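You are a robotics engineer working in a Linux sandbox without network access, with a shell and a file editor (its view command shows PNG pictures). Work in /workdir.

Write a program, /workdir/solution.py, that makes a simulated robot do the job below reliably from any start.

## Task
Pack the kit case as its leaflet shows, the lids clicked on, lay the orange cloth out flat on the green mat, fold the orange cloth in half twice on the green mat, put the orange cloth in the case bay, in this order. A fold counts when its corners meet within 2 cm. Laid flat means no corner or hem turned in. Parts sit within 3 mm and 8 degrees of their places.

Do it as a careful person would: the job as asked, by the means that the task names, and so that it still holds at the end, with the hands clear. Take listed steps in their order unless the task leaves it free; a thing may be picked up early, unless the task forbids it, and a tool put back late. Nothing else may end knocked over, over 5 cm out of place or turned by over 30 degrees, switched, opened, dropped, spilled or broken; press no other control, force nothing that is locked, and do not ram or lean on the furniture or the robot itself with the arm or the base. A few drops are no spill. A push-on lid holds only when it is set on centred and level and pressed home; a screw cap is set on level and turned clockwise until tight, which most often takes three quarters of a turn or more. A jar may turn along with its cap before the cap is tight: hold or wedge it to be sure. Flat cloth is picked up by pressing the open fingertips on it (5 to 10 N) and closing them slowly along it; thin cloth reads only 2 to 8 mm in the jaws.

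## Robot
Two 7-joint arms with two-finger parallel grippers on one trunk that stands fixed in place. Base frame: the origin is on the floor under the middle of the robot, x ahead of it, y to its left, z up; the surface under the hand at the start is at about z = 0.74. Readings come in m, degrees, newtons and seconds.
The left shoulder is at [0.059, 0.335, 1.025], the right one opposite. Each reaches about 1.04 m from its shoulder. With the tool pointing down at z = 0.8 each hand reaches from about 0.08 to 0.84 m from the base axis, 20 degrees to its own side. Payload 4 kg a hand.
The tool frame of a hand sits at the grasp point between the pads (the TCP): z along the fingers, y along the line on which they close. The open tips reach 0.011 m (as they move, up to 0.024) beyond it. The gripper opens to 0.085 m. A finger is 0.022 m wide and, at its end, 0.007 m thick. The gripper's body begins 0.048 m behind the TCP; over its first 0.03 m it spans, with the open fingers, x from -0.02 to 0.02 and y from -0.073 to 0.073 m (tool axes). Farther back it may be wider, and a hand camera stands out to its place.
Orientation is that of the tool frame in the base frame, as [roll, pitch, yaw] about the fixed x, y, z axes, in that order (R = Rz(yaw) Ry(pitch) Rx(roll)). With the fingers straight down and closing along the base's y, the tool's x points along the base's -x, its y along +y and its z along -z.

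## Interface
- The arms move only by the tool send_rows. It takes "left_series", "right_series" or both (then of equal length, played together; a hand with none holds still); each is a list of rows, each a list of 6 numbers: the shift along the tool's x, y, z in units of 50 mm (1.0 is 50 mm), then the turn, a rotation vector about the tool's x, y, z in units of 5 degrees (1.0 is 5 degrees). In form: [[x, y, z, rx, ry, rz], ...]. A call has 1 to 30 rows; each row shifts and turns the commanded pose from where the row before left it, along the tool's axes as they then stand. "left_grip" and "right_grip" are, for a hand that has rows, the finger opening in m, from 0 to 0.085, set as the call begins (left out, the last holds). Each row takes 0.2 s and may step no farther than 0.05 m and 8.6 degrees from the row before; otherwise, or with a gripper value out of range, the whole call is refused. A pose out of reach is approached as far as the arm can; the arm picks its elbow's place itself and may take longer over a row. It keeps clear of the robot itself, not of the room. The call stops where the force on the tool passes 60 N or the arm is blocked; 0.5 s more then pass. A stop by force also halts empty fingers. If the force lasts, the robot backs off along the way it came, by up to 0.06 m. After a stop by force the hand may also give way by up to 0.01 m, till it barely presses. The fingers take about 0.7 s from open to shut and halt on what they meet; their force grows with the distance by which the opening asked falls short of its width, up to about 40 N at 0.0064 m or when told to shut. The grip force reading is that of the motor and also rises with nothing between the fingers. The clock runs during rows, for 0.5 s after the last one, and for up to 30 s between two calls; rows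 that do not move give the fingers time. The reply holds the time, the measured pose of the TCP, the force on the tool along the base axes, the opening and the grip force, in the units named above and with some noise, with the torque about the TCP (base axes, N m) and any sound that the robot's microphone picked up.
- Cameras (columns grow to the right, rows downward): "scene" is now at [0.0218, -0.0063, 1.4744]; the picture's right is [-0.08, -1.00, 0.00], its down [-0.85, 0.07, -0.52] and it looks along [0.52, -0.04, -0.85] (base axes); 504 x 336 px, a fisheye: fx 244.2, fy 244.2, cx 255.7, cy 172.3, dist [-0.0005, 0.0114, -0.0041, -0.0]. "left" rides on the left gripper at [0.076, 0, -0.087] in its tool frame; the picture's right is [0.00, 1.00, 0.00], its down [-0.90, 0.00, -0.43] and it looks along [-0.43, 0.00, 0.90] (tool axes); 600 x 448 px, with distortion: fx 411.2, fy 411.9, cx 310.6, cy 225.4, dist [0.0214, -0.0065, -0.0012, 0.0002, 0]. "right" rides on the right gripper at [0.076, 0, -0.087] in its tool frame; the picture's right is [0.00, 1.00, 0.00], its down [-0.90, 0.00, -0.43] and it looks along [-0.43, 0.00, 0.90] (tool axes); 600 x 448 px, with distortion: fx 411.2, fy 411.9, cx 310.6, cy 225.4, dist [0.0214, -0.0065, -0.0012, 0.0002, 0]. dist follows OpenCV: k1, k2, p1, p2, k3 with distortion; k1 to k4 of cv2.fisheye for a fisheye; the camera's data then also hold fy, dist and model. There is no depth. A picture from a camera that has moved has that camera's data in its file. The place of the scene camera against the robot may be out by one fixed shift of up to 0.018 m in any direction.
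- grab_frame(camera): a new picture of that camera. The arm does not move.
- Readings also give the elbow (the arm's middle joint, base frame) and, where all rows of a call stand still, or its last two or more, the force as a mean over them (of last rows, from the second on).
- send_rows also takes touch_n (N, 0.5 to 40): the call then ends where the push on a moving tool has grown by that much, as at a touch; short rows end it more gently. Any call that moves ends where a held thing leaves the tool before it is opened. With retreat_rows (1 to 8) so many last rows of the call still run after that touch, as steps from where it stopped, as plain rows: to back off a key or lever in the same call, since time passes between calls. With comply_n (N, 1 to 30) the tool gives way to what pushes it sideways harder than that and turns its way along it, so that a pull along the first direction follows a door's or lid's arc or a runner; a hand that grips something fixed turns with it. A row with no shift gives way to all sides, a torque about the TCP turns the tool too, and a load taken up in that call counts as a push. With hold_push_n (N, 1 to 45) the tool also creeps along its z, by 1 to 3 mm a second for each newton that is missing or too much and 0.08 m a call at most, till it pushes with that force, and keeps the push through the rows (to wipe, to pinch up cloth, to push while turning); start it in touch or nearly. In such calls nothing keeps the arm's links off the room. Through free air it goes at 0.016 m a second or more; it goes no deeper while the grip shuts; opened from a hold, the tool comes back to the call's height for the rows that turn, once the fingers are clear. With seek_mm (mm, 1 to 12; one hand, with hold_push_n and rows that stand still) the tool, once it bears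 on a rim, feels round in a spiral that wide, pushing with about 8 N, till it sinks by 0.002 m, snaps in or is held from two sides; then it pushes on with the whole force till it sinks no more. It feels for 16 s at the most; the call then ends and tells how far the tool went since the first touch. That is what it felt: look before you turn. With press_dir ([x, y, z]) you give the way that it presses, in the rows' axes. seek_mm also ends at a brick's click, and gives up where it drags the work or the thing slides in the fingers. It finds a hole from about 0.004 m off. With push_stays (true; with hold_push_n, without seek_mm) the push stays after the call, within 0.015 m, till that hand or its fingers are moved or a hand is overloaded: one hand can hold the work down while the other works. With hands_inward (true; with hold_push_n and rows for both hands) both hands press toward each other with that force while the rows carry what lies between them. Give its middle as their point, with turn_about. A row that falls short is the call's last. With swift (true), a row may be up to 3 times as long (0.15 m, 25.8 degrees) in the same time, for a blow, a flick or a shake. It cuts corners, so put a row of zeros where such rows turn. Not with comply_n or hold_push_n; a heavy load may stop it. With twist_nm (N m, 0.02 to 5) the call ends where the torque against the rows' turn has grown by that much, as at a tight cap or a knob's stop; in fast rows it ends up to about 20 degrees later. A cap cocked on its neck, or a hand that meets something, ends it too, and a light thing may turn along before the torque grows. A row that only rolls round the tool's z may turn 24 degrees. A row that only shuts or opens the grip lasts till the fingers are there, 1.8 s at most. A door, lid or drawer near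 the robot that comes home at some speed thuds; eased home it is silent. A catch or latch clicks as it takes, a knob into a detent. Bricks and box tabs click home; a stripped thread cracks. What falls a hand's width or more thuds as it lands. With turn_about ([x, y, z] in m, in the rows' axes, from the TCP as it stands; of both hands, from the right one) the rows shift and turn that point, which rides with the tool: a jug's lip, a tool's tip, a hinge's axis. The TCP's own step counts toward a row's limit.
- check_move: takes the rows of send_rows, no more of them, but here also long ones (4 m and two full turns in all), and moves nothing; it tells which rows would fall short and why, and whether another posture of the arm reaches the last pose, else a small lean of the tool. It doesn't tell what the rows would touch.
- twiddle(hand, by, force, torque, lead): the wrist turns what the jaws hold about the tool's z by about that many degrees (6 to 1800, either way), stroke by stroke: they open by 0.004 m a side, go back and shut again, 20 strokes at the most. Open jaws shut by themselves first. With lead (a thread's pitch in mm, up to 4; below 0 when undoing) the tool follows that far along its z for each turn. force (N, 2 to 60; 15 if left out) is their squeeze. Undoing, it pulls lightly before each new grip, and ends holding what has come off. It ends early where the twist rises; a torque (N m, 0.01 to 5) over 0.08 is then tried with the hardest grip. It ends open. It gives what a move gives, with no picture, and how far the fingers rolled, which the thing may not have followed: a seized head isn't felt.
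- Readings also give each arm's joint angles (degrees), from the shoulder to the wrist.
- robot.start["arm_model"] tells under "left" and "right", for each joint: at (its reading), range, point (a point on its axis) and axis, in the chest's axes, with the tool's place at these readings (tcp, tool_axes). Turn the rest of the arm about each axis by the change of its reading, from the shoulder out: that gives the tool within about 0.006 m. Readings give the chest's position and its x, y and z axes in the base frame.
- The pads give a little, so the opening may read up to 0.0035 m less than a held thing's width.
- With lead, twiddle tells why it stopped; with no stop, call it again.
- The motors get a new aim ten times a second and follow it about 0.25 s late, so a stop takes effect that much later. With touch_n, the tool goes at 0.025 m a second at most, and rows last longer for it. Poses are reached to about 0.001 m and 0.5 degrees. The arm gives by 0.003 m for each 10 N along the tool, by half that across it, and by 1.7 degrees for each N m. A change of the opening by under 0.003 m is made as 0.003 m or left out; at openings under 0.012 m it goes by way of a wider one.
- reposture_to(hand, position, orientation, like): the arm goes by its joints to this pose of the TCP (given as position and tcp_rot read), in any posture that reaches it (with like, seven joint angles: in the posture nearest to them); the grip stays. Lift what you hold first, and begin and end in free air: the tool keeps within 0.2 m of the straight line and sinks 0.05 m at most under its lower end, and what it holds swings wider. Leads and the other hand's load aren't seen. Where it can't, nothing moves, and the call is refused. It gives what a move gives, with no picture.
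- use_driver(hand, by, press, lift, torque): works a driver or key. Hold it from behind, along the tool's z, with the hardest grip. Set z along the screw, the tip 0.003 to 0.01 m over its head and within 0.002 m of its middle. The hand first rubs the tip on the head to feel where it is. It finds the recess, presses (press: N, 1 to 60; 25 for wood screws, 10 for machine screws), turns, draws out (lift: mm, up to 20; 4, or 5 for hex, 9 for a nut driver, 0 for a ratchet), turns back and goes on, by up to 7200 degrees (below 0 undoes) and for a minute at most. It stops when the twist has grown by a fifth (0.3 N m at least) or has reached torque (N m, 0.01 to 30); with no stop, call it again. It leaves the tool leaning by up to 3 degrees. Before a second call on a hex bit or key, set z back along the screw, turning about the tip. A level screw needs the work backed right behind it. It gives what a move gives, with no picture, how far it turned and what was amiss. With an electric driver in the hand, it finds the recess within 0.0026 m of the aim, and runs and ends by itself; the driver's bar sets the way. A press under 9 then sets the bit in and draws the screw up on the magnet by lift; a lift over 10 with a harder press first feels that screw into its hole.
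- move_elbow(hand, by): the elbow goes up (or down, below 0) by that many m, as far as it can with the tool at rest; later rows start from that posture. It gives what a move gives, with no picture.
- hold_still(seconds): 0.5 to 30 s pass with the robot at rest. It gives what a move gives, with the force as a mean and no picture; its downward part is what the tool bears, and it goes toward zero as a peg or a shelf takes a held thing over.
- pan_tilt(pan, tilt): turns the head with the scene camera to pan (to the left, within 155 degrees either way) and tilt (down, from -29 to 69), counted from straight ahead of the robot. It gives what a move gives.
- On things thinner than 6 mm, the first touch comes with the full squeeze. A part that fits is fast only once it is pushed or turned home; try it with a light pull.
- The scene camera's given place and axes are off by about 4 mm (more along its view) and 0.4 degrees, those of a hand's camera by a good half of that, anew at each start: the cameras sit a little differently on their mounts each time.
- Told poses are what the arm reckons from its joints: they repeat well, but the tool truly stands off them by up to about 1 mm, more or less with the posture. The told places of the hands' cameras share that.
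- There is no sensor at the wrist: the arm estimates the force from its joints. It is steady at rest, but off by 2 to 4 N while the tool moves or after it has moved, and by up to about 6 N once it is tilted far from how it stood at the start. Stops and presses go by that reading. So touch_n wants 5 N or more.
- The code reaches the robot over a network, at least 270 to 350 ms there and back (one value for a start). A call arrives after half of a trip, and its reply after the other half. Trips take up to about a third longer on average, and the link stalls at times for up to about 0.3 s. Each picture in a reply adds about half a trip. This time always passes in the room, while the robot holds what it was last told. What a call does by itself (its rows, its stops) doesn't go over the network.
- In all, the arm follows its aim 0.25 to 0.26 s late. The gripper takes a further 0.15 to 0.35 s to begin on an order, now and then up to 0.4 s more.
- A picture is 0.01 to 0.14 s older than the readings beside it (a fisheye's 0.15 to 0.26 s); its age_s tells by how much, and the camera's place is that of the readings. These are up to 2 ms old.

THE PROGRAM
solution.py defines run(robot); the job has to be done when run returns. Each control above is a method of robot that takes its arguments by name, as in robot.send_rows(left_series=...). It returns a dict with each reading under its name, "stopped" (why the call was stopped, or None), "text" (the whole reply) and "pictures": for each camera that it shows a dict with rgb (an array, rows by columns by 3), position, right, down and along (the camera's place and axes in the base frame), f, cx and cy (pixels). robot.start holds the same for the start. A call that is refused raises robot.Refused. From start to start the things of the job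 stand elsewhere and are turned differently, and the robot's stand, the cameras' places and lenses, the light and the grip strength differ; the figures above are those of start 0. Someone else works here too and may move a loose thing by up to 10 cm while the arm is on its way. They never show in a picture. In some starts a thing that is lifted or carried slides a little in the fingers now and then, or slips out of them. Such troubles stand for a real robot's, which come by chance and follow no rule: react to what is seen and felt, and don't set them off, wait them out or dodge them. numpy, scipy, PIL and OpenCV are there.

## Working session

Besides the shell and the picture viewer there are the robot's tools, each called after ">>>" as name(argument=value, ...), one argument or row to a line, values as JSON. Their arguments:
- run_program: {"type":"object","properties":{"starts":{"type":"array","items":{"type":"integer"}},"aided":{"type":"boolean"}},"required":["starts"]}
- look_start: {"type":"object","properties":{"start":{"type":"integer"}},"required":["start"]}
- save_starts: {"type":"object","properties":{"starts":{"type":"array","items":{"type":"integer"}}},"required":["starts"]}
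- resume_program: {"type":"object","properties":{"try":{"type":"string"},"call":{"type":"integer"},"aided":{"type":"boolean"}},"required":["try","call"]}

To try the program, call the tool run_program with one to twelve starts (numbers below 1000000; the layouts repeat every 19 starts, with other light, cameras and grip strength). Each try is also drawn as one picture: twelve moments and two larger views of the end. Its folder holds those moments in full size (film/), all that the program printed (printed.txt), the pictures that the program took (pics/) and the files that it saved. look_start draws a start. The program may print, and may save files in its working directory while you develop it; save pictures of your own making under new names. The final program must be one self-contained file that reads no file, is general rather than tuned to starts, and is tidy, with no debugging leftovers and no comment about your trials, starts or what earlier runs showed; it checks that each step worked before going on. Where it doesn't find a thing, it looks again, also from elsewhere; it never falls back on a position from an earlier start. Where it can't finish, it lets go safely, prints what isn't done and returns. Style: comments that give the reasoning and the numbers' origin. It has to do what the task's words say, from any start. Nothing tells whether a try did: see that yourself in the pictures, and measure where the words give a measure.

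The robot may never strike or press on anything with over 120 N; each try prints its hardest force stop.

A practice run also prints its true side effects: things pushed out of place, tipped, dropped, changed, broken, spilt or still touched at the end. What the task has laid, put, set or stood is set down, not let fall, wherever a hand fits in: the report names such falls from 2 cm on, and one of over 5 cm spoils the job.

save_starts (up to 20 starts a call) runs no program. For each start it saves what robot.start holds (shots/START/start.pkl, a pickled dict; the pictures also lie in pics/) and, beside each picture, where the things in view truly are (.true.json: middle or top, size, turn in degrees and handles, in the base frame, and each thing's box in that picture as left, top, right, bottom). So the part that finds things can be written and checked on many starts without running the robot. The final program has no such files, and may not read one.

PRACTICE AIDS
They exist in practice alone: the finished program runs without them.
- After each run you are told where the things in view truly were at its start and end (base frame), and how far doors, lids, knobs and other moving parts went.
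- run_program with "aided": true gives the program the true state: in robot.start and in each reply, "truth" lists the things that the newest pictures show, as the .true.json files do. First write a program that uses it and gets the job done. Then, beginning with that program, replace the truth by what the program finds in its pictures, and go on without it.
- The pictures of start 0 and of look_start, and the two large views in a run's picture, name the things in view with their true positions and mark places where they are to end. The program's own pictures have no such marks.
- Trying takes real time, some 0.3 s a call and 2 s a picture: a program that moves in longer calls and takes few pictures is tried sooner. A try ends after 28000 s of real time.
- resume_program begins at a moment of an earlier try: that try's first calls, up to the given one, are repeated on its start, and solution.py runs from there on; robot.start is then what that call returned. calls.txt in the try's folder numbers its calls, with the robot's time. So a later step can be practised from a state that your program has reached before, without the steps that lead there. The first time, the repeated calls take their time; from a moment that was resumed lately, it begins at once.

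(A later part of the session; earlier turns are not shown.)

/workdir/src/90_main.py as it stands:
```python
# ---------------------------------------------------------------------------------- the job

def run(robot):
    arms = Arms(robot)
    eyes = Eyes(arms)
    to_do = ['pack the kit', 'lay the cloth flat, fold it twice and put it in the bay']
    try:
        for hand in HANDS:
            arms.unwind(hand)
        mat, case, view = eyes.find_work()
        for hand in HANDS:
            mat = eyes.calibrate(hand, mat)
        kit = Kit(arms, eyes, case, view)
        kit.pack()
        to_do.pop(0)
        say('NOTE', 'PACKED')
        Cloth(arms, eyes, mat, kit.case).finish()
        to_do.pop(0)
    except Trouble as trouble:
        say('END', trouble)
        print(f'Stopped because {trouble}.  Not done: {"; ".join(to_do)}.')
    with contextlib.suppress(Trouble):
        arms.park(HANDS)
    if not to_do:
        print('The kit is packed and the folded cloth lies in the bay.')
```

>>> run_program(
  starts=[38,39,40,41,42,43,44,45,46,47,48,49],
  aided=true,
)

```text
start 38: the program ran to its end; ended at 242 s after 117 calls; force stops 0; side effects: none; picture: runs/033_start38/film.png
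truly, at the start (base frame, m): red parts pot middle [0.435, 0.073, 0.761], turned -96.0 degrees; yellow parts pot middle [0.439, 0.249, 0.761], turned -89.0 degrees; blue parts pot middle [0.419, 0.152, 0.761], turned -117.0 degrees; dark pusher middle [0.341, 0.055, 0.768], turned -179.0 degrees; red pot lid middle [0.346, 0.214, 0.748], turned 1.0 degrees; yellow pot lid middle [0.42, -0.092, 0.748], turned -145.0 degrees; blue pot lid middle [0.358, 0.301, 0.748], turned 106.0 degrees; orange cloth middle [0.657, -0.2, 0.758], its own corners [[0.542, -0.182, 0.741], [0.614, -0.3, 0.741], [0.774, -0.267, 0.741], [0.694, -0.141, 0.741]], 33% lying open; green mat top [0.535, -0.215, 0.74], turned -90.0 degrees; case bay top [0.621, 0.15, 0.746], turned -90.0 degrees; kit case middle [0.595, 0.15, 0.755], turned -90.0 degrees; black lock pack middle [0.495, 0.42, 0.748], turned -86.0 degrees; red lock pack middle [0.605, 0.42, 0.748], turned -93.0 degrees; blue lock pack middle [0.715, 0.42, 0.748], turned -88.0 degrees; brown mailer right inner wall middle [0.555, 0.521, 0.741], turned to 0.0 degrees (shut 90.0, open 0.0); brown mailer right wall top middle [0.555, 0.555, 0.741], turned to 0.0 degrees (shut 90.0, open 0.0)
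truly, at the end (base frame, m): red parts pot middle [0.508, 0.237, 0.767], turned -174.0 degrees; yellow parts pot middle [0.439, 0.249, 0.761], turned -89.0 degrees; blue parts pot middle [0.419, 0.152, 0.761], turned -117.0 degrees; dark pusher middle [0.341, 0.055, 0.768], turned -179.0 degrees; red pot lid middle [0.346, 0.214, 0.748], turned 1.0 degrees; yellow pot lid middle [0.42, -0.092, 0.748], turned -145.0 degrees; blue pot lid middle [0.358, 0.301, 0.748], turned 106.0 degrees; orange cloth middle [0.657, -0.2, 0.758], its own corners [[0.542, -0.182, 0.741], [0.614, -0.3, 0.741], [0.774, -0.267, 0.741], [0.694, -0.141, 0.741]], 33% lying open; green mat top [0.535, -0.215, 0.74], turned -90.0 degrees; case bay top [0.622, 0.152, 0.746], turned -91.0 degrees; black lock pack middle [0.495, 0.42, 0.748], turned -86.0 degrees; red lock pack middle [0.605, 0.42, 0.748], turned -93.0 degrees; brown mailer right inner wall middle [0.555, 0.521, 0.741], turned to 0.0 degrees (shut 90.0, open 0.0); brown mailer right front ear middle [0.468, 0.6, 0.741], turned to -0.0 degrees (shut 90.0, open 0.0); brown mailer right outer wall middle [0.555, 0.59, 0.741], turned to -0.0 degrees (shut 90.0, open 0.0); kit case middle [0.596, 0.153, 0.755], turned -91.0 degrees
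truly, parts that move: brown mailer right inner wall turns from 90 (shut) to 0 (open) degrees: 0 at the start, 0 to 0 on the way, 0 at the end; brown mailer right wall top turns from 90 (shut) to 0 (open) degrees: 0 at the start, 0 to 0 on the way, 0 at the end; brown mailer right front ear turns from 90 (shut) to 0 (open) degrees: -0 at the start, -0 to -0 on the way, -0 at the end; brown mailer right outer wall turns from 90 (shut) to 0 (open) degrees: -0 at the start, -0 to -0 on the way, -0 at the end
Stopped because the red pot could not be packed.  Not done: pack the kit; lay the cloth flat, fold it twice and put it in the bay.

start 39: the program ran to its end; ended at 1103 s after 475 calls; force stops 0; side effects: none; picture: runs/033_start39/film.png
truly, at the start (base frame, m): red parts pot middle [0.459, 0.236, 0.761], turned -97.0 degrees; yellow parts pot middle [0.521, 0.317, 0.761], turned -104.0 degrees; blue parts pot middle [0.539, -0.135, 0.761], turned 137.0 degrees; dark pusher middle [0.54, 0.172, 0.768], turned 139.0 degrees; red pot lid middle [0.592, 0.362, 0.748], turned -6.0 degrees; yellow pot lid middle [0.474, 0.123, 0.748], turned -111.0 degrees; blue pot lid middle [0.44, 0.338, 0.748], turned -35.0 degrees; orange cloth middle [0.678, -0.09, 0.762], its own corners [[0.574, -0.075, 0.741], [0.667, -0.187, 0.741], [0.689, -0.153, 0.741], [0.717, 0.017, 0.741]], 26% lying open; green mat top [0.635, -0.165, 0.74], turned -90.0 degrees; case bay top [0.721, 0.2, 0.746], turned -90.0 degrees; black lock pack middle [0.595, 0.47, 0.748], turned -86.0 degrees; kit case middle [0.695, 0.2, 0.755], turned -90.0 degrees; red lock pack middle [0.705, 0.47, 0.748], turned -93.0 degrees; brown mailer right inner wall middle [0.655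, 0.571, 0.741], turned to 0.0 degrees (shut 90.0, open 0.0); blue lock pack middle [0.815, 0.47, 0.748], turned -88.0 degrees; brown mailer right wall top middle [0.655, 0.605, 0.741], turned to 0.0 degrees (shut 90.0, open 0.0)
truly, at the end (base frame, m): red parts pot middle [0.607, 0.285, 0.767], turned -146.0 degrees; yellow parts pot middle [0.607, 0.224, 0.767], turned -174.0 degrees; blue parts pot middle [0.607, 0.165, 0.767], turned 57.0 degrees; dark pusher middle [0.606, 0.108, 0.774], turned 59.0 degrees; red pot lid middle [0.607, 0.285, 0.79], turned -6.0 degrees; yellow pot lid middle [0.607, 0.224, 0.79], turned -111.0 degrees; blue pot lid middle [0.607, 0.165, 0.79], turned -35.0 degrees; orange cloth middle [0.646, -0.128, 0.744], its own corners [[0.505, -0.134, 0.754], [0.463, -0.195, 0.745], [0.774, -0.248, 0.749], [0.768, -0.064, 0.742]], 66% lying open; green mat top [0.635, -0.165, 0.74], turned -90.0 degrees; case bay top [0.721, 0.2, 0.746], turned -90.0 degrees; black lock pack middle [0.595, 0.47, 0.748], turned -86.0 degrees; brown mailer right front ear middle [0.568, 0.65, 0.741], turned to -0.0 degrees (shut 90.0, open 0.0); red lock pack middle [0.705, 0.47, 0.748], turned -93.0 degrees; brown mailer right inner wall middle [0.655, 0.571, 0.741], turned to 0.0 degrees (shut 90.0, open 0.0); kit case middle [0.695, 0.2, 0.755], turned -90.0 degrees
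truly, parts that move: brown mailer right inner wall turns from 90 (shut) to 0 (open) degrees: 0 at the start, 0 to 0 on the way, 0 at the end; brown mailer right wall top turns from 90 (shut) to 0 (open) degrees: 0 at the start, 0 to 0 on the way, 0 at the end; brown mailer right front ear turns from 90 (shut) to 0 (open) degrees: -0 at the start, -0 to -0 on the way, -0 at the end; brown mailer right outer wall turns from 90 (shut) to 0 (open) degrees: -0 at the start, -0 to -0 on the way, -0 at the end
Stopped because the cloth does not come flat.  Not done: lay the cloth flat, fold it twice and put it in the bay.

start 40: the program ran to its end; ended at 921 s after 452 calls; force stops 0; side effects: none; picture: runs/033_start40/film.png
truly, at the start (base frame, m): red parts pot middle [0.444, 0.209, 0.761], turned -134.0 degrees; yellow parts pot middle [0.456, 0.368, 0.761], turned -91.0 degrees; blue parts pot middle [0.384, 0.01, 0.761], turned 107.0 degrees; dark pusher middle [0.403, 0.077, 0.768], turned 118.0 degrees; red pot lid middle [0.472, 0.296, 0.748], turned -23.0 degrees; yellow pot lid middle [0.366, 0.248, 0.748], turned 4.0 degrees; blue pot lid middle [0.388, 0.324, 0.748], turned -151.0 degrees; orange cloth middle [0.619, -0.134, 0.761], its own corners [[0.522, -0.13, 0.741], [0.595, -0.234, 0.742], [0.745, -0.178, 0.741], [0.64, -0.03, 0.741]], 31% lying open; green mat top [0.585, -0.115, 0.74], turned -90.0 degrees; case bay top [0.671, 0.25, 0.746], turned -90.0 degrees; kit case middle [0.645, 0.25, 0.755], turned -90.0 degrees; black lock pack middle [0.545, 0.52, 0.748], turned -86.0 degrees; red lock pack middle [0.655, 0.52, 0.748], turned -93.0 degrees; clear case lid middle [0.7, -0.472, 0.751], turned -90.0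 degrees
truly, at the end (base frame, m): red parts pot middle [0.557, 0.335, 0.767], turned -135.0 degrees; yellow parts pot middle [0.557, 0.275, 0.767], turned 127.0 degrees; blue parts pot middle [0.557, 0.214, 0.767], turned 107.0 degrees; dark pusher middle [0.555, 0.158, 0.774], turned 118.0 degrees; red pot lid middle [0.557, 0.335, 0.79], turned -82.0 degrees; yellow pot lid middle [0.557, 0.275, 0.79], turned 6.0 degrees; blue pot lid middle [0.557, 0.214, 0.79], turned -152.0 degrees; orange cloth middle [0.573, -0.112, 0.741], its own corners [[0.455, -0.297, 0.741], [0.707, -0.274, 0.749], [0.689, 0.067, 0.751], [0.441, 0.052, 0.745]], 99% lying open; green mat top [0.585, -0.115, 0.74], turned -90.0 degrees; case bay top [0.671, 0.25, 0.746], turned -90.0 degrees; black lock pack middle [0.545, 0.52, 0.748], turned -86.0 degrees; kit case middle [0.645, 0.25, 0.755], turned -90.0 degrees; red lock pack middle [0.655, 0.52, 0.748], turned -93.0 degrees; brown mailer right inner wall middle [0.605, 0.621, 0.741], turned to 0.0 degrees (shut 90.0, open 0.0); clear case lid middle [0.7, -0.472, 0.751], turned -90.0 degrees; brown mailer right front ear middle [0.518, 0.7, 0.741], turned to -0.0 degrees (shut 90.0, open 0.0)
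truly, parts that move: brown mailer right inner wall turns from 90 (shut) to 0 (open) degrees: 0 at the start, 0 to 0 on the way, 0 at the end; brown mailer right front ear turns from 90 (shut) to 0 (open) degrees: -0 at the start, -0 to -0 on the way, -0 at the end; brown mailer right outer wall turns from 90 (shut) to 0 (open) degrees: -0 at the start, -0 to -0 on the way, -0 at the end
Stopped because the cloth does not come flat.  Not done: lay the cloth flat, fold it twice and put it in the bay.

start 41: the program ran to its end; ended at 313 s after 157 calls; force stops 0; side effects: none; picture: runs/033_start41/film.png
truly, at the start (base frame, m): red parts pot middle [0.339, 0.167, 0.761], turned -70.0 degrees; yellow parts pot middle [0.43, 0.379, 0.761], turned 84.0 degrees; blue parts pot middle [0.43, 0.289, 0.761], turned -102.0 degrees; dark pusher middle [0.52, -0.052, 0.768], turned -13.0 degrees; red pot lid middle [0.346, 0.335, 0.748], turned -114.0 degrees; yellow pot lid middle [0.427, 0.042, 0.748], turned -30.0 degrees; blue pot lid middle [0.421, 0.156, 0.748], turned -41.0 degrees; orange cloth middle [0.583, -0.162, 0.761], its own corners [[0.492, -0.139, 0.741], [0.574, -0.257, 0.741], [0.565, -0.243, 0.743], [0.627, -0.074, 0.741]], 24% lying open; green mat top [0.535, -0.115, 0.74], turned -90.0 degrees; case bay top [0.621, 0.25, 0.746], turned -90.0 degrees; black lock pack middle [0.495, 0.52, 0.748], turned -86.0 degrees; kit case middle [0.595, 0.25, 0.755], turned -90.0 degrees; red lock pack middle [0.605, 0.52, 0.748], turned -93.0 degrees; blue lock pack middle [0.715, 0.52, 0.748], turned -88.0 degrees; brown mailer right inner wall middle [0.555, 0.621, 0.741], turned to 0.0 degrees (shut 90.0, open 0.0); brown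 mailer right wall top middle [0.555, 0.655, 0.741], turned to 0.0 degrees (shut 90.0, open 0.0)
truly, at the end (base frame, m): red parts pot middle [0.507, 0.333, 0.767], turned -100.0 degrees; yellow parts pot middle [0.507, 0.273, 0.767], turned 24.0 degrees; blue parts pot middle [0.506, 0.213, 0.767], turned 177.0 degrees; dark pusher middle [0.52, -0.052, 0.768], turned -13.0 degrees; red pot lid middle [0.507, 0.333, 0.79], turned -114.0 degrees; yellow pot lid middle [0.427, 0.042, 0.748], turned -30.0 degrees; blue pot lid middle [0.421, 0.156, 0.748], turned -41.0 degrees; orange cloth middle [0.583, -0.162, 0.761], its own corners [[0.492, -0.139, 0.741], [0.574, -0.257, 0.741], [0.565, -0.243, 0.743], [0.627, -0.074, 0.741]], 24% lying open; green mat top [0.535, -0.115, 0.74], turned -90.0 degrees; case bay top [0.621, 0.249, 0.746], turned -90.0 degrees; black lock pack middle [0.495, 0.52, 0.748], turned -86.0 degrees; red lock pack middle [0.605, 0.52, 0.748], turned -93.0 degrees; kit case middle [0.595, 0.249, 0.755], turned -90.0 degrees; clear case lid middle [0.65, -0.472, 0.751], turned -90.0 degrees; brown mailer right inner wall middle [0.555, 0.621, 0.741], turned to 0.0 degrees (shut 90.0, open 0.0); brown mailer right front ear middle [0.468, 0.7, 0.741], turned to -0.0 degrees (shut 90.0, open 0.0)
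truly, parts that move: brown mailer right inner wall turns from 90 (shut) to 0 (open) degrees: 0 at the start, 0 to 0 on the way, 0 at the end; brown mailer right wall top turns from 90 (shut) to 0 (open) degrees: 0 at the start, 0 to 0 on the way, 0 at the end; brown mailer right outer wall turns from 90 (shut) to 0 (open) degrees: -0 at the start, -0 to -0 on the way, -0 at the end; brown mailer right front ear turns from 90 (shut) to 0 (open) degrees: -0 at the start, -0 to -0 on the way, -0 at the end
Stopped because the red lid could not be packed.  Not done: pack the kit; lay the cloth flat, fold it twice and put it in the bay.

start 42: the program crashed; ended at 566 s after 279 calls; force stops 0; side effects: none; picture: runs/033_start42/film.png
truly, at the start (base frame, m): red parts pot middle [0.459, 0.19, 0.761], turned -108.0 degrees; yellow parts pot middle [0.466, 0.29, 0.761], turned -105.0 degrees; blue parts pot middle [0.456, -0.017, 0.761], turned -108.0 degrees; dark pusher middle [0.463, 0.077, 0.768], turned -17.0 degrees; red pot lid middle [0.379, 0.254, 0.748], turned -28.0 degrees; yellow pot lid middle [0.386, 0.129, 0.748], turned -156.0 degrees; blue pot lid middle [0.376, 0.056, 0.748], turned 79.0 degrees; orange cloth middle [0.66, -0.12, 0.759], its own corners [[0.573, -0.099, 0.741], [0.646, -0.211, 0.741], [0.643, -0.194, 0.743], [0.71, -0.046, 0.741]], 26% lying open; green mat top [0.585, -0.165, 0.74], turned -90.0 degrees; case bay top [0.671, 0.2, 0.746], turned -90.0 degrees; kit case middle [0.645, 0.2, 0.755], turned -90.0 degrees; clear case lid middle [0.7, -0.522, 0.751], turned -90.0 degrees
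truly, at the end (base frame, m): red parts pot middle [0.557, 0.285, 0.767], turned -177.0 degrees; yellow parts pot middle [0.557, 0.225, 0.767], turned -163.0 degrees; blue parts pot middle [0.557, 0.165, 0.767], turned -109.0 degrees; dark pusher middle [0.557, 0.108, 0.774], turned 3.0 degrees; red pot lid middle [0.557, 0.285, 0.79], turned -28.0 degrees; yellow pot lid middle [0.557, 0.225, 0.79], turned -155.0 degrees; blue pot lid middle [0.557, 0.165, 0.79], turned 83.0 degrees; orange cloth middle [0.504, -0.487, 0.755], its own corners [[0.442, -0.577, 0.741], [0.416, -0.579, 0.741], [0.532, -0.338, 0.745], [0.448, -0.5, 0.742]], 29% lying open; green mat top [0.585, -0.165, 0.74], turned -90.0 degrees; case bay top [0.671, 0.2, 0.746], turned -90.0 degrees; black lock pack middle [0.545, 0.47, 0.748], turned -86.0 degrees; red lock pack middle [0.655, 0.47, 0.748], turned -93.0 degrees; brown mailer right inner wall middle [0.605, 0.571, 0.741], turned to 0.0 degrees (shut 90.0, open 0.0); brown mailer right front ear middle [0.518, 0.65, 0.741], turned to -0.0 degrees (shut 90.0, open 0.0); kit case middle [0.645, 0.2, 0.755], turned -90.0 degrees; brown mailer right outer wall middle [0.605, 0.64, 0.741], turned to -0.0 degrees (shut 90.0, open 0.0)
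truly, parts that move: brown mailer right inner wall turns from 90 (shut) to 0 (open) degrees: 0 at the start, 0 to 0 on the way, 0 at the end; brown mailer right front ear turns from 90 (shut) to 0 (open) degrees: -0 at the start, -0 to -0 on the way, -0 at the end; brown mailer right outer wall turns from 90 (shut) to 0 (open) degrees: -0 at the start, -0 to -0 on the way, -0 at the end
too many troubles

start 43: the program ran to its end; ended at 371 s after 199 calls; force stops 0; side effects: none; picture: runs/033_start43/film.png
truly, at the start (base frame, m): red parts pot middle [0.583, 0.152, 0.761], turned -104.0 degrees; yellow parts pot middle [0.534, 0.376, 0.761], turned -85.0 degrees; blue parts pot middle [0.524, 0.077, 0.761], turned -17.0 degrees; dark pusher middle [0.479, 0.346, 0.768], turned 2.0 degrees; red pot lid middle [0.492, 0.286, 0.748], turned -84.0 degrees; yellow pot lid middle [0.511, 0.184, 0.748], turned -67.0 degrees; blue pot lid middle [0.573, 0.295, 0.748], turned 71.0 degrees; orange cloth middle [0.77, -0.131, 0.759], its own corners [[0.653, -0.098, 0.761], [0.715, -0.223, 0.741], [0.755, -0.194, 0.741], [0.842, -0.071, 0.741]], 27% lying open; green mat top [0.685, -0.115, 0.74], turned -90.0 degrees; case bay top [0.771, 0.25, 0.746], turned -90.0 degrees; kit case middle [0.745, 0.25, 0.755], turned -90.0 degrees; black lock pack middle [0.645, 0.52, 0.748], turned -86.0 degrees
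truly, at the end (base frame, m): red parts pot middle [0.657, 0.334, 0.767], turned 177.0 degrees; yellow parts pot middle [0.657, 0.273, 0.767], turned -62.0 degrees; blue parts pot middle [0.657, 0.213, 0.767], turned -15.0 degrees; dark pusher middle [0.52, 0.216, 0.768], turned -105.0 degrees; red pot lid middle [0.657, 0.334, 0.79], turned -134.0 degrees; yellow pot lid middle [0.657, 0.273, 0.79], turned -65.0 degrees; blue pot lid middle [0.657, 0.213, 0.79], turned 2.0 degrees; orange cloth middle [0.77, -0.131, 0.759], its own corners [[0.653, -0.098, 0.761], [0.715, -0.223, 0.741], [0.755, -0.194, 0.741], [0.842, -0.071, 0.741]], 27% lying open; green mat top [0.685, -0.115, 0.74], turned -90.0 degrees; case bay top [0.771, 0.25, 0.746], turned -90.0 degrees; black lock pack middle [0.645, 0.52, 0.748], turned -86.0 degrees
truly, parts that move: brown mailer right inner wall turns from 90 (shut) to 0 (open) degrees: 0 at the start, 0 to 0 on the way, 0 at the end; brown mailer right outer wall turns from 90 (shut) to 0 (open) degrees: -0 at the start, -0 to -0 on the way, -0 at the end; brown mailer right front ear turns from 90 (shut) to 0 (open) degrees: -0 at the start, -0 to -0 on the way, -0 at the end
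Stopped because the dark pusher could not be packed.  Not done: pack the kit; lay the cloth flat, fold it twice and put it in the bay.

start 44: the program ran to its end; ended at 982 s after 427 calls; force stops 0; side effects: none; picture: runs/033_start44/film.png
truly, at the start (base frame, m): red parts pot middle [0.398, 0.006, 0.761], turned -145.0 degrees; yellow parts pot middle [0.391, 0.237, 0.761], turned 176.0 degrees; blue parts pot middle [0.344, 0.091, 0.761], turned 164.0 degrees; dark pusher middle [0.392, 0.162, 0.768], turned -1.0 degrees; red pot lid middle [0.389, -0.186, 0.748], turned -10.0 degrees; yellow pot lid middle [0.321, 0.017, 0.748], turned 40.0 degrees; blue pot lid middle [0.491, -0.167, 0.748], turned -27.0 degrees; orange cloth middle [0.637, -0.227, 0.763], its own corners [[0.562, -0.205, 0.741], [0.634, -0.327, 0.742], [0.649, -0.297, 0.746], [0.637, -0.131, 0.741]], 23% lying open; green mat top [0.535, -0.265, 0.74], turned -90.0 degrees; case bay top [0.621, 0.1, 0.746], turned -90.0 degrees; kit case middle [0.595, 0.1, 0.755], turned -90.0 degrees; clear case lid middle [0.65, -0.622, 0.751], turned -90.0 degrees; black lock pack middle [0.495, 0.37, 0.748], turned -86.0 degrees; short divider middle [0.767, -0.622, 0.757], turned -90.0 degrees; red lock pack middle [0.605, 0.37, 0.748], turned -93.0 degrees
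truly, at the end (base frame, m): red parts pot middle [0.508, 0.184, 0.767], turned 174.0 degrees; yellow parts pot middle [0.507, 0.124, 0.767], turned 177.0 degrees; blue parts pot middle [0.507, 0.064, 0.767], turned 163.0 degrees; dark pusher middle [0.507, 0.008, 0.774], turned 0.0 degrees; red pot lid middle [0.508, 0.184, 0.79], turned -10.0 degrees; yellow pot lid middle [0.507, 0.124, 0.79], turned 39.0 degrees; blue pot lid middle [0.507, 0.064, 0.79], turned -27.0 degrees; orange cloth middle [0.499, -0.579, 0.753], its own corners [[0.464, -0.561, 0.749], [0.428, -0.592, 0.741], [0.65, -0.48, 0.741], [0.485, -0.632, 0.747]], 33% lying open; green mat top [0.535, -0.265, 0.74], turned -90.0 degrees; case bay top [0.622, 0.1, 0.746], turned -90.0 degrees; black lock pack middle [0.495, 0.37, 0.748], turned -86.0 degrees; brown mailer right front ear middle [0.468, 0.55, 0.741], turned to -0.0 degrees (shut 90.0, open 0.0); brown mailer right inner wall middle [0.555, 0.471, 0.741], turned to 0.0 degrees (shut 90.0, open 0.0); red lock pack middle [0.605, 0.37, 0.748], turned -93.0 degrees; brown mailer right outer wall middle [0.555, 0.54, 0.741], turned to -0.0 degrees (shut 90.0, open 0.0); brown mailer front wall middle [0.467, 0.66, 0.741], turned to 0.0 degrees (shut 90.0, open 0.0)
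truly, parts that move: brown mailer right front ear turns from 90 (shut) to 0 (open) degrees: -0 at the start, -0 to -0 on the way, -0 at the end; brown mailer right inner wall turns from 90 (shut) to 0 (open) degrees: 0 at the start, 0 to 0 on the way, 0 at the end; brown mailer right wall top turns from 90 (shut) to 0 (open) degrees: 0 at the start, 0 to 0 on the way, 0 at the end; brown mailer right outer wall turns from 90 (shut) to 0 (open) degrees: -0 at the start, -0 to -0 on the way, -0 at the end; brown mailer front wall turns from 90 (shut) to 0 (open) degrees: 0 at the start, 0 to 0 on the way, 0 at the end
Stopped because the cloth does not come flat.  Not done: lay the cloth flat, fold it twice and put it in the bay.

start 45: the program ran to its end; ended at 543 s after 253 calls; force stops 0; side effects: hk cloth is still touched; picture: runs/033_start45/film.png
truly, at the start (base frame, m): red parts pot middle [0.465, 0.121, 0.761], turned -80.0 degrees; yellow parts pot middle [0.455, 0.289, 0.761], turned -125.0 degrees; blue parts pot middle [0.508, -0.063, 0.761], turned -37.0 degrees; dark pusher middle [0.405, 0.104, 0.768], turned 95.0 degrees; red pot lid middle [0.374, 0.274, 0.748], turned -32.0 degrees; yellow pot lid middle [0.416, 0.197, 0.748], turned 93.0 degrees; blue pot lid middle [0.478, 0.204, 0.748], turned -177.0 degrees; orange cloth middle [0.657, -0.124, 0.759], its own corners [[0.574, -0.089, 0.741], [0.614, -0.229, 0.741], [0.754, -0.197, 0.742], [0.699, -0.051, 0.742]], 29% lying open; green mat top [0.585, -0.165, 0.74], turned -90.0 degrees; case bay top [0.671, 0.2, 0.746], turned -90.0 degrees; kit case middle [0.645, 0.2, 0.755], turned -90.0 degrees; black lock pack middle [0.545, 0.47, 0.748], turned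 -86.0 degrees; red lock pack middle [0.655, 0.47, 0.748], turned -93.0 degrees
truly, at the end (base frame, m): blue parts pot middle [0.557, 0.166, 0.767], turned -32.0 degrees; dark pusher middle [0.556, 0.109, 0.774], turned 96.0 degrees; blue pot lid middle [0.557, 0.166, 0.79], turned 113.0 degrees; orange cloth middle [0.581, -0.166, 0.742], its own corners [[0.458, -0.344, 0.741], [0.71, -0.324, 0.749], [0.715, 0.001, 0.745], [0.461, 0.014, 0.741]], 96% lying open; clear case lid middle [0.7, -0.522, 0.751], turned -90.0 degrees; kit case middle [0.645, 0.201, 0.755], turned -90.0 degrees; short divider middle [0.817, -0.522, 0.757], turned -90.0 degrees; short divider middle [0.849, -0.522, 0.757], turned -90.0 degrees; divider holder middle [0.865, -0.522, 0.746], turned -90.0 degrees; kit leaflet middle [0.953, 0.117, 0.873], turned -102.0 degrees; short divider middle [0.881, -0.522, 0.757], turned -90.0 degrees
truly, parts that move: brown mailer right inner wall turns from 90 (shut) to 0 (open) degrees: 0 at the start, 0 to 0 on the way, 0 at the end; brown mailer right front ear turns from 90 (shut) to 0 (open) degrees: -0 at the start, -0 to -0 on the way, -0 at the end; brown mailer right wall top turns from 90 (shut) to 0 (open) degrees: 0 at the start, 0 to 0 on the way, 0 at the end; brown mailer right outer wall turns from 90 (shut) to 0 (open) degrees: -0 at the start, -0 to -0 on the way, -0 at the end
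Stopped because a hand fell short of its pose.  Not done: lay the cloth flat, fold it twice and put it in the bay.

start 46: the program ran to its end; ended at 1023 s after 450 calls; force stops 0; side effects: none; picture: runs/033_start46/film.png
truly, at the start (base frame, m): red parts pot middle [0.55, 0.191, 0.761], turned 74.0 degrees; yellow parts pot middle [0.62, 0.412, 0.761], turned -90.0 degrees; blue parts pot middle [0.57, 0.268, 0.761], turned -81.0 degrees; dark pusher middle [0.541, 0.055, 0.768], turned -33.0 degrees; red pot lid middle [0.48, 0.248, 0.748], turned -89.0 degrees; yellow pot lid middle [0.563, -0.034, 0.748], turned 91.0 degrees; blue pot lid middle [0.516, 0.36, 0.748], turned -11.0 degrees; orange cloth middle [0.766, -0.139, 0.759], its own corners [[0.676, -0.127, 0.742], [0.764, -0.216, 0.741], [0.766, -0.217, 0.747], [0.796, -0.054, 0.751]], 25% lying open; green mat top [0.685, -0.115, 0.74], turned -90.0 degrees; case bay top [0.771, 0.25, 0.746], turned -90.0 degrees; kit case middle [0.745, 0.25, 0.755], turned -90.0 degrees; black lock pack middle [0.645, 0.52, 0.748], turned -86.0 degrees
truly, at the end (base frame, m): red parts pot middle [0.657, 0.334, 0.767], turned 45.0 degrees; yellow parts pot middle [0.657, 0.274, 0.767], turned -88.0 degrees; blue parts pot middle [0.656, 0.213, 0.767], turned -75.0 degrees; dark pusher middle [0.657, 0.158, 0.774], turned -32.0 degrees; red pot lid middle [0.657, 0.334, 0.79], turned -89.0 degrees; yellow pot lid middle [0.657, 0.274, 0.79], turned 91.0 degrees; blue pot lid middle [0.656, 0.213, 0.79], turned -10.0 degrees; orange cloth middle [0.698, -0.093, 0.742], its own corners [[0.809, -0.258, 0.754], [0.566, -0.249, 0.741], [0.582, 0.0, 0.741], [0.832, 0.015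, 0.741]], 86% lying open; green mat top [0.685, -0.115, 0.74], turned -90.0 degrees; case bay top [0.771, 0.25, 0.746], turned -90.0 degrees; black lock pack middle [0.645, 0.52, 0.748], turned -86.0 degrees
truly, parts that move: brown mailer right inner wall turns from 90 (shut) to 0 (open) degrees: 0 at the start, 0 to 0 on the way, 0 at the end; brown mailer right outer wall turns from 90 (shut) to 0 (open) degrees: -0 at the start, -0 to -0 on the way, -0 at the end; brown mailer right front ear turns from 90 (shut) to 0 (open) degrees: -0 at the start, -0 to -0 on the way, -0 at the end
Stopped because the cloth does not come flat.  Not done: lay the cloth flat, fold it twice and put it in the bay.

start 47: the program ran to its end; ended at 920 s after 412 calls; force stops 0; side effects: none; picture: runs/033_start47/film.png
truly, at the start (base frame, m): red parts pot middle [0.413, 0.098, 0.761], turned -98.0 degrees; yellow parts pot middle [0.339, 0.2, 0.761], turned 125.0 degrees; blue parts pot middle [0.572, -0.046, 0.761], turned 42.0 degrees; dark pusher middle [0.468, -0.042, 0.768], turned 107.0 degrees; red pot lid middle [0.342, 0.062, 0.748], turned -172.0 degrees; yellow pot lid middle [0.421, 0.212, 0.748], turned 139.0 degrees; blue pot lid middle [0.415, 0.291, 0.748], turned -113.0 degrees; orange cloth middle [0.639, -0.254, 0.761], its own corners [[0.557, -0.24, 0.741], [0.626, -0.361, 0.742], [0.76, -0.28, 0.741], [0.638, -0.151, 0.742]], 28% lying open; green mat top [0.535, -0.215, 0.74], turned -90.0 degrees; case bay top [0.621, 0.15, 0.746], turned -90.0 degrees; kit case middle [0.595, 0.15, 0.755], turned -90.0 degrees; black lock pack middle [0.495, 0.42, 0.748], turned -86.0 degrees; red lock pack middle [0.605, 0.42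, 0.748], turned -93.0 degrees; blue lock pack middle [0.715, 0.42, 0.748], turned -88.0 degrees; brown mailer right inner wall middle [0.555, 0.521, 0.741], turned to 0.0 degrees (shut 90.0, open 0.0)
truly, at the end (base frame, m): red parts pot middle [0.507, 0.234, 0.767], turned -168.0 degrees; yellow parts pot middle [0.507, 0.174, 0.767], turned 74.0 degrees; blue parts pot middle [0.507, 0.114, 0.767], turned 41.0 degrees; dark pusher middle [0.506, 0.058, 0.774], turned 107.0 degrees; red pot lid middle [0.507, 0.234, 0.79], turned -172.0 degrees; yellow pot lid middle [0.507, 0.174, 0.79], turned 89.0 degrees; blue pot lid middle [0.507, 0.114, 0.79], turned -123.0 degrees; orange cloth middle [0.62, 0.144, 0.75], its own corners [[0.57, 0.066, 0.762], [0.573, 0.055, 0.747], [0.561, 0.057, 0.749], [0.557, 0.066, 0.763]], 27% lying open; green mat top [0.535, -0.215, 0.74], turned -90.0 degrees; case bay top [0.621, 0.15, 0.746], turned -90.0 degrees; black lock pack middle [0.495, 0.42, 0.748], turned -86.0 degrees; brown mailer right inner wall middle [0.555, 0.521, 0.741], turned to 0.0 degrees (shut 90.0, open 0.0); red lock pack middle [0.605, 0.42, 0.748], turned -93.0 degrees; brown mailer right front ear middle [0.468, 0.6, 0.741], turned to -0.0 degrees (shut 90.0, open 0.0); brown mailer right outer wall middle [0.555, 0.59, 0.741], turned to -0.0 degrees (shut 90.0, open 0.0); clear case lid middle [0.65, -0.572, 0.751], turned -90.0 degrees
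truly, parts that move: brown mailer right inner wall turns from 90 (shut) to 0 (open) degrees: 0 at the start, 0 to 0 on the way, 0 at the end; brown mailer right front ear turns from 90 (shut) to 0 (open) degrees: -0 at the start, -0 to -0 on the way, -0 at the end; brown mailer right outer wall turns from 90 (shut) to 0 (open) degrees: -0 at the start, -0 to -0 on the way, -0 at the end
The kit is packed and the folded cloth lies in the bay.

start 48: the program ran to its end; ended at 976 s after 445 calls; force stops 0; side effects: none; picture: runs/033_start48/film.png
truly, at the start (base frame, m): red parts pot middle [0.501, 0.344, 0.761], turned 167.0 degrees; yellow parts pot middle [0.581, 0.328, 0.761], turned -54.0 degrees; blue parts pot middle [0.531, 0.121, 0.761], turned 151.0 degrees; dark pusher middle [0.574, 0.45, 0.768], turned 124.0 degrees; red pot lid middle [0.501, 0.418, 0.748], turned 157.0 degrees; yellow pot lid middle [0.497, 0.251, 0.748], turned 17.0 degrees; blue pot lid middle [0.651, 0.46, 0.748], turned -105.0 degrees; orange cloth middle [0.694, -0.091, 0.763], its own corners [[0.611, -0.086, 0.741], [0.68, -0.179, 0.742], [0.699, -0.135, 0.758], [0.721, 0.024, 0.741]], 24% lying open; green mat top [0.685, -0.065, 0.74], turned -90.0 degrees; case bay top [0.771, 0.3, 0.746], turned -90.0 degrees; kit case middle [0.745, 0.3, 0.755], turned -90.0 degrees; black lock pack middle [0.645, 0.57, 0.748], turned -86.0 degrees; red lock pack middle [0.755, 0.57, 0.748], turned -93.0 degrees
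truly, at the end (base frame, m): red parts pot middle [0.657, 0.383, 0.767], turned 137.0 degrees; yellow parts pot middle [0.656, 0.324, 0.767], turned -134.0 degrees; blue parts pot middle [0.657, 0.263, 0.767], turned 152.0 degrees; dark pusher middle [0.656, 0.207, 0.774], turned 125.0 degrees; red pot lid middle [0.657, 0.383, 0.79], turned 167.0 degrees; yellow pot lid middle [0.656, 0.324, 0.79], turned 18.0 degrees; blue pot lid middle [0.657, 0.263, 0.79], turned -84.0 degrees; orange cloth middle [0.68, -0.066, 0.742], its own corners [[0.563, -0.244, 0.741], [0.804, -0.226, 0.756], [0.801, 0.114, 0.742], [0.549, 0.105, 0.752]], 98% lying open; green mat top [0.685, -0.065, 0.74], turned -90.0 degrees; case bay top [0.771, 0.299, 0.746], turned -90.0 degrees; black lock pack middle [0.645, 0.57, 0.748], turned -86.0 degrees; kit case middle [0.745, 0.299, 0.755], turned -90.0 degrees
truly, parts that move: brown mailer right inner wall turns from 90 (shut) to 0 (open) degrees: 0 at the start, 0 to 0 on the way, 0 at the end; brown mailer right front ear turns from 90 (shut) to 0 (open) degrees: -0 at the start, -0 to -0 on the way, -0 at the end
Stopped because the cloth does not come flat.  Not done: lay the cloth flat, fold it twice and put it in the bay.

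start 49: the program ran to its end; ended at 979 s after 442 calls; force stops 0; side effects: none; picture: runs/033_start49/film.png
truly, at the start (base frame, m): red parts pot middle [0.528, 0.214, 0.761], turned 57.0 degrees; yellow parts pot middle [0.546, 0.348, 0.761], turned -93.0 degrees; blue parts pot middle [0.58, 0.284, 0.761], turned -90.0 degrees; dark pusher middle [0.566, 0.15, 0.768], turned 63.0 degrees; red pot lid middle [0.47, 0.31, 0.748], turned -169.0 degrees; yellow pot lid middle [0.526, 0.033, 0.748], turned 76.0 degrees; blue pot lid middle [0.473, 0.395, 0.748], turned -108.0 degrees; orange cloth middle [0.778, -0.089, 0.761], its own corners [[0.681, -0.073, 0.759], [0.744, -0.186, 0.742], [0.75, -0.146, 0.745], [0.816, 0.002, 0.741]], 22% lying open; green mat top [0.685, -0.115, 0.74], turned -90.0 degrees; case bay top [0.771, 0.25, 0.746], turned -90.0 degrees; black lock pack middle [0.645, 0.52, 0.748], turned -86.0 degrees; kit case middle [0.745, 0.25, 0.755], turned -90.0 degrees; red lock pack middle [0.755, 0.52, 0.748], turned -93.0 degrees; brown mailer right inner wall middle [0.705, 0.621, 0.741], turned to 0.0 degrees (shut 90.0, open 0.0); brown mailer right wall top middle [0.705, 0.655, 0.741], turned to 0.0 degrees (shut 90.0, open 0.0); brown mailer right front ear middle [0.618, 0.7, 0.741], turned to -0.0 degrees (shut 90.0, open 0.0)
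truly, at the end (base frame, m): red parts pot middle [0.658, 0.334, 0.767], turned 56.0 degrees; yellow parts pot middle [0.658, 0.274, 0.767], turned -92.0 degrees; blue parts pot middle [0.658, 0.214, 0.767], turned -169.0 degrees; dark pusher middle [0.658, 0.158, 0.774], turned 24.0 degrees; red pot lid middle [0.658, 0.334, 0.79], turned -170.0 degrees; yellow pot lid middle [0.658, 0.274, 0.79], turned 77.0 degrees; blue pot lid middle [0.658, 0.214, 0.79], turned -108.0 degrees; orange cloth middle [0.671, -0.1, 0.742], its own corners [[0.499, 0.023, 0.741], [0.501, -0.216, 0.741], [0.838, -0.219, 0.756], [0.829, 0.013, 0.752]], 98% lying open; green mat top [0.685, -0.115, 0.74], turned -90.0 degrees; case bay top [0.772, 0.25, 0.746], turned -90.0 degrees; black lock pack middle [0.645, 0.52, 0.748], turned -86.0 degrees
truly, parts that move: brown mailer right inner wall turns from 90 (shut) to 0 (open) degrees: 0 at the start, 0 to 0 on the way, 0 at the end; brown mailer right wall top turns from 90 (shut) to 0 (open) degrees: 0 at the start, 0 to 0 on the way, 0 at the end; brown mailer right front ear turns from 90 (shut) to 0 (open) degrees: -0 at the start, -0 to -0 on the way, -0 at the end; brown mailer right outer wall turns from 90 (shut) to 0 (open) degrees: -0 at the start, -0 to -0 on the way, -0 at the end
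Stopped because the cloth does not come flat.  Not done: lay the cloth flat, fold it twice and put it in the bay.
```

```bash
cd /workdir; for s in 38 41 43; do echo == $s; grep -E "^(TROUBLE|SEATED|HELD|INSERT|PRESS|END|REFUSED|NOTE)" runs/033_start$s/log.txt | cut -c1-150; done; echo; for s in 39 40 42 44 45 46 47 48 49; do echo == $s; grep -E "^(SEATED)" runs/033_start$s/log.txt | awk '{printf "%s ", $(NF-1)}'; echo; sed '/PACKED/q' runs/033_start$s/log.txt | grep -E "^(TROUBLE|PRESS)"; done
```

```text
== 38
NOTE ('red', 'yellow', 'blue')
HELD ('red', 'pot') [-0.1  0.2 21.2] [ 0.2  0.  -0.4] -0.3 0.81
INSERT ('red', 'pot') 12.0 False
HELD ('red', 'pot') [-0.1  0.2 21.2] [ 1.7 -0.1  7.3] -1.0 0.81
INSERT ('red', 'pot') 4.6 False
HELD ('red', 'pot') [-0.1  0.2 21.2] [ 1.7 -0.   5.5] -1.3 0.81
INSERT ('red', 'pot') 6.0 False
TROUBLE the red pot does not go in
TROUBLE the red pot is not to be found
TROUBLE the red pot is not to be found
END the red pot could not be packed
== 41
NOTE ('red', 'yellow', 'blue')
HELD ('red', 'pot') [-0.5 -0.3 21.5] [-0.2  0.  -0.9] -0.3 0.78
INSERT ('red', 'pot') -0.2 False
SEATED ('red', 'pot') [0.9 0.1] 0.79 0.76
HELD ('yellow', 'pot') [-0.2  0.1 22.5] [-0.4  0.   0.7] 0.0 0.79
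INSERT ('yellow', 'pot') 0.0 False
SEATED ('yellow', 'pot') [0.7 0.1] 0.86 0.76
HELD ('blue', 'pot') [-0.7 -0.2 21.6] [-0.   0.1 -0.3] 0.0 0.68
INSERT ('blue', 'pot') 0.1 False
SEATED ('blue', 'pot') [-0.3  0.8] 0.85 0.75
HELD ('red', 'lid') [ 0.4 -0.3  6.7] [ 0.4  0.4 -0.5] 1.3 0.73
INSERT ('red', 'lid') -0.1 True
SEATED ('red', 'lid') [0.6 0.1] 0.54 0.73
TROUBLE the red lid does not sit right
TROUBLE the red lid is not to be found
TROUBLE the red lid is not to be found
END the red lid could not be packed
== 43
NOTE ('red', 'yellow', 'blue')
HELD ('red', 'pot') [-0.7  0.4 21.4] [0.7 0.2 0.2] 0.3 0.8
INSERT ('red', 'pot') -0.4 False
SEATED ('red', 'pot') [0.7 0.1] 0.82 0.79
HELD ('yellow', 'pot') [-0.   0.2 21.7] [-0.5  0.2  0.2] 0.3 0.81
INSERT ('yellow', 'pot') 0.1 False
SEATED ('yellow', 'pot') [ 0.2 -0.4] 0.87 0.78
HELD ('blue', 'pot') [-0.7  0.6 21.7] [-0.5 -0.1  0.2] 0.0 0.73
INSERT ('blue', 'pot') -0.9 False
SEATED ('blue', 'pot') [0.4 0.8] 0.86 0.78
HELD ('red', 'lid') [0.1 0.6 6.6] [-0.3 -0.3  0.7] 0.0 0.77
INSERT ('red', 'lid') -2.6 True
SEATED ('red', 'lid') [0.9 1.6] 0.7 0.78
HELD ('yellow', 'lid') [-0.2  0.7  6.3] [ 0.3  0.1 -0.3] 0.0 0.76
INSERT ('yellow', 'lid') -3.9 True
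SEATED ('yellow', 'lid') [ 0.4 -0.1] 0.79 0.78
HELD ('blue', 'lid') [0.4 0.4 8.1] [-0.8  0.7  1.3] -1.3 0.77
INSERT ('blue', 'lid') -5.3 True
SEATED ('blue', 'lid') [0.1 1.7] 0.73 0.79
TROUBLE stopped in row 5 (left hand): the held thing left the tool; the commanded pose is now the measured one
TROUBLE the dark pusher is not to be found
TROUBLE the dark pusher is not to be found
END the dark pusher could not be packed

== 39
0.83 0.89 0.87 0.73 0.8 0.8 0.69 
TROUBLE the red pot is not in the jaws
== 40
0.83 0.89 0.87 0.74 0.8 0.81 0.71 
TROUBLE the red lid is not in the jaws
== 42
0.81 0.86 0.87 0.72 0.78 0.79 0.68 
TROUBLE the blue pot is not in the jaws
== 44
0.8 0.87 0.86 0.57 0.67 0.66 0.69 
== 45
0.81 0.87 0.85 0.71 0.78 0.79 0.68 
== 46
0.83 0.89 0.87 0.72 0.79 0.78 0.68 
TROUBLE the blue pot is not in the jaws
== 47
0.82 0.87 0.87 0.7 0.78 0.82 0.71 
== 48
0.83 0.88 0.87 0.74 0.8 0.81 0.67 
== 49
0.82 0.88 0.86 0.73 0.79 0.81 0.69 
TROUBLE the yellow pot is not in the jaws
```

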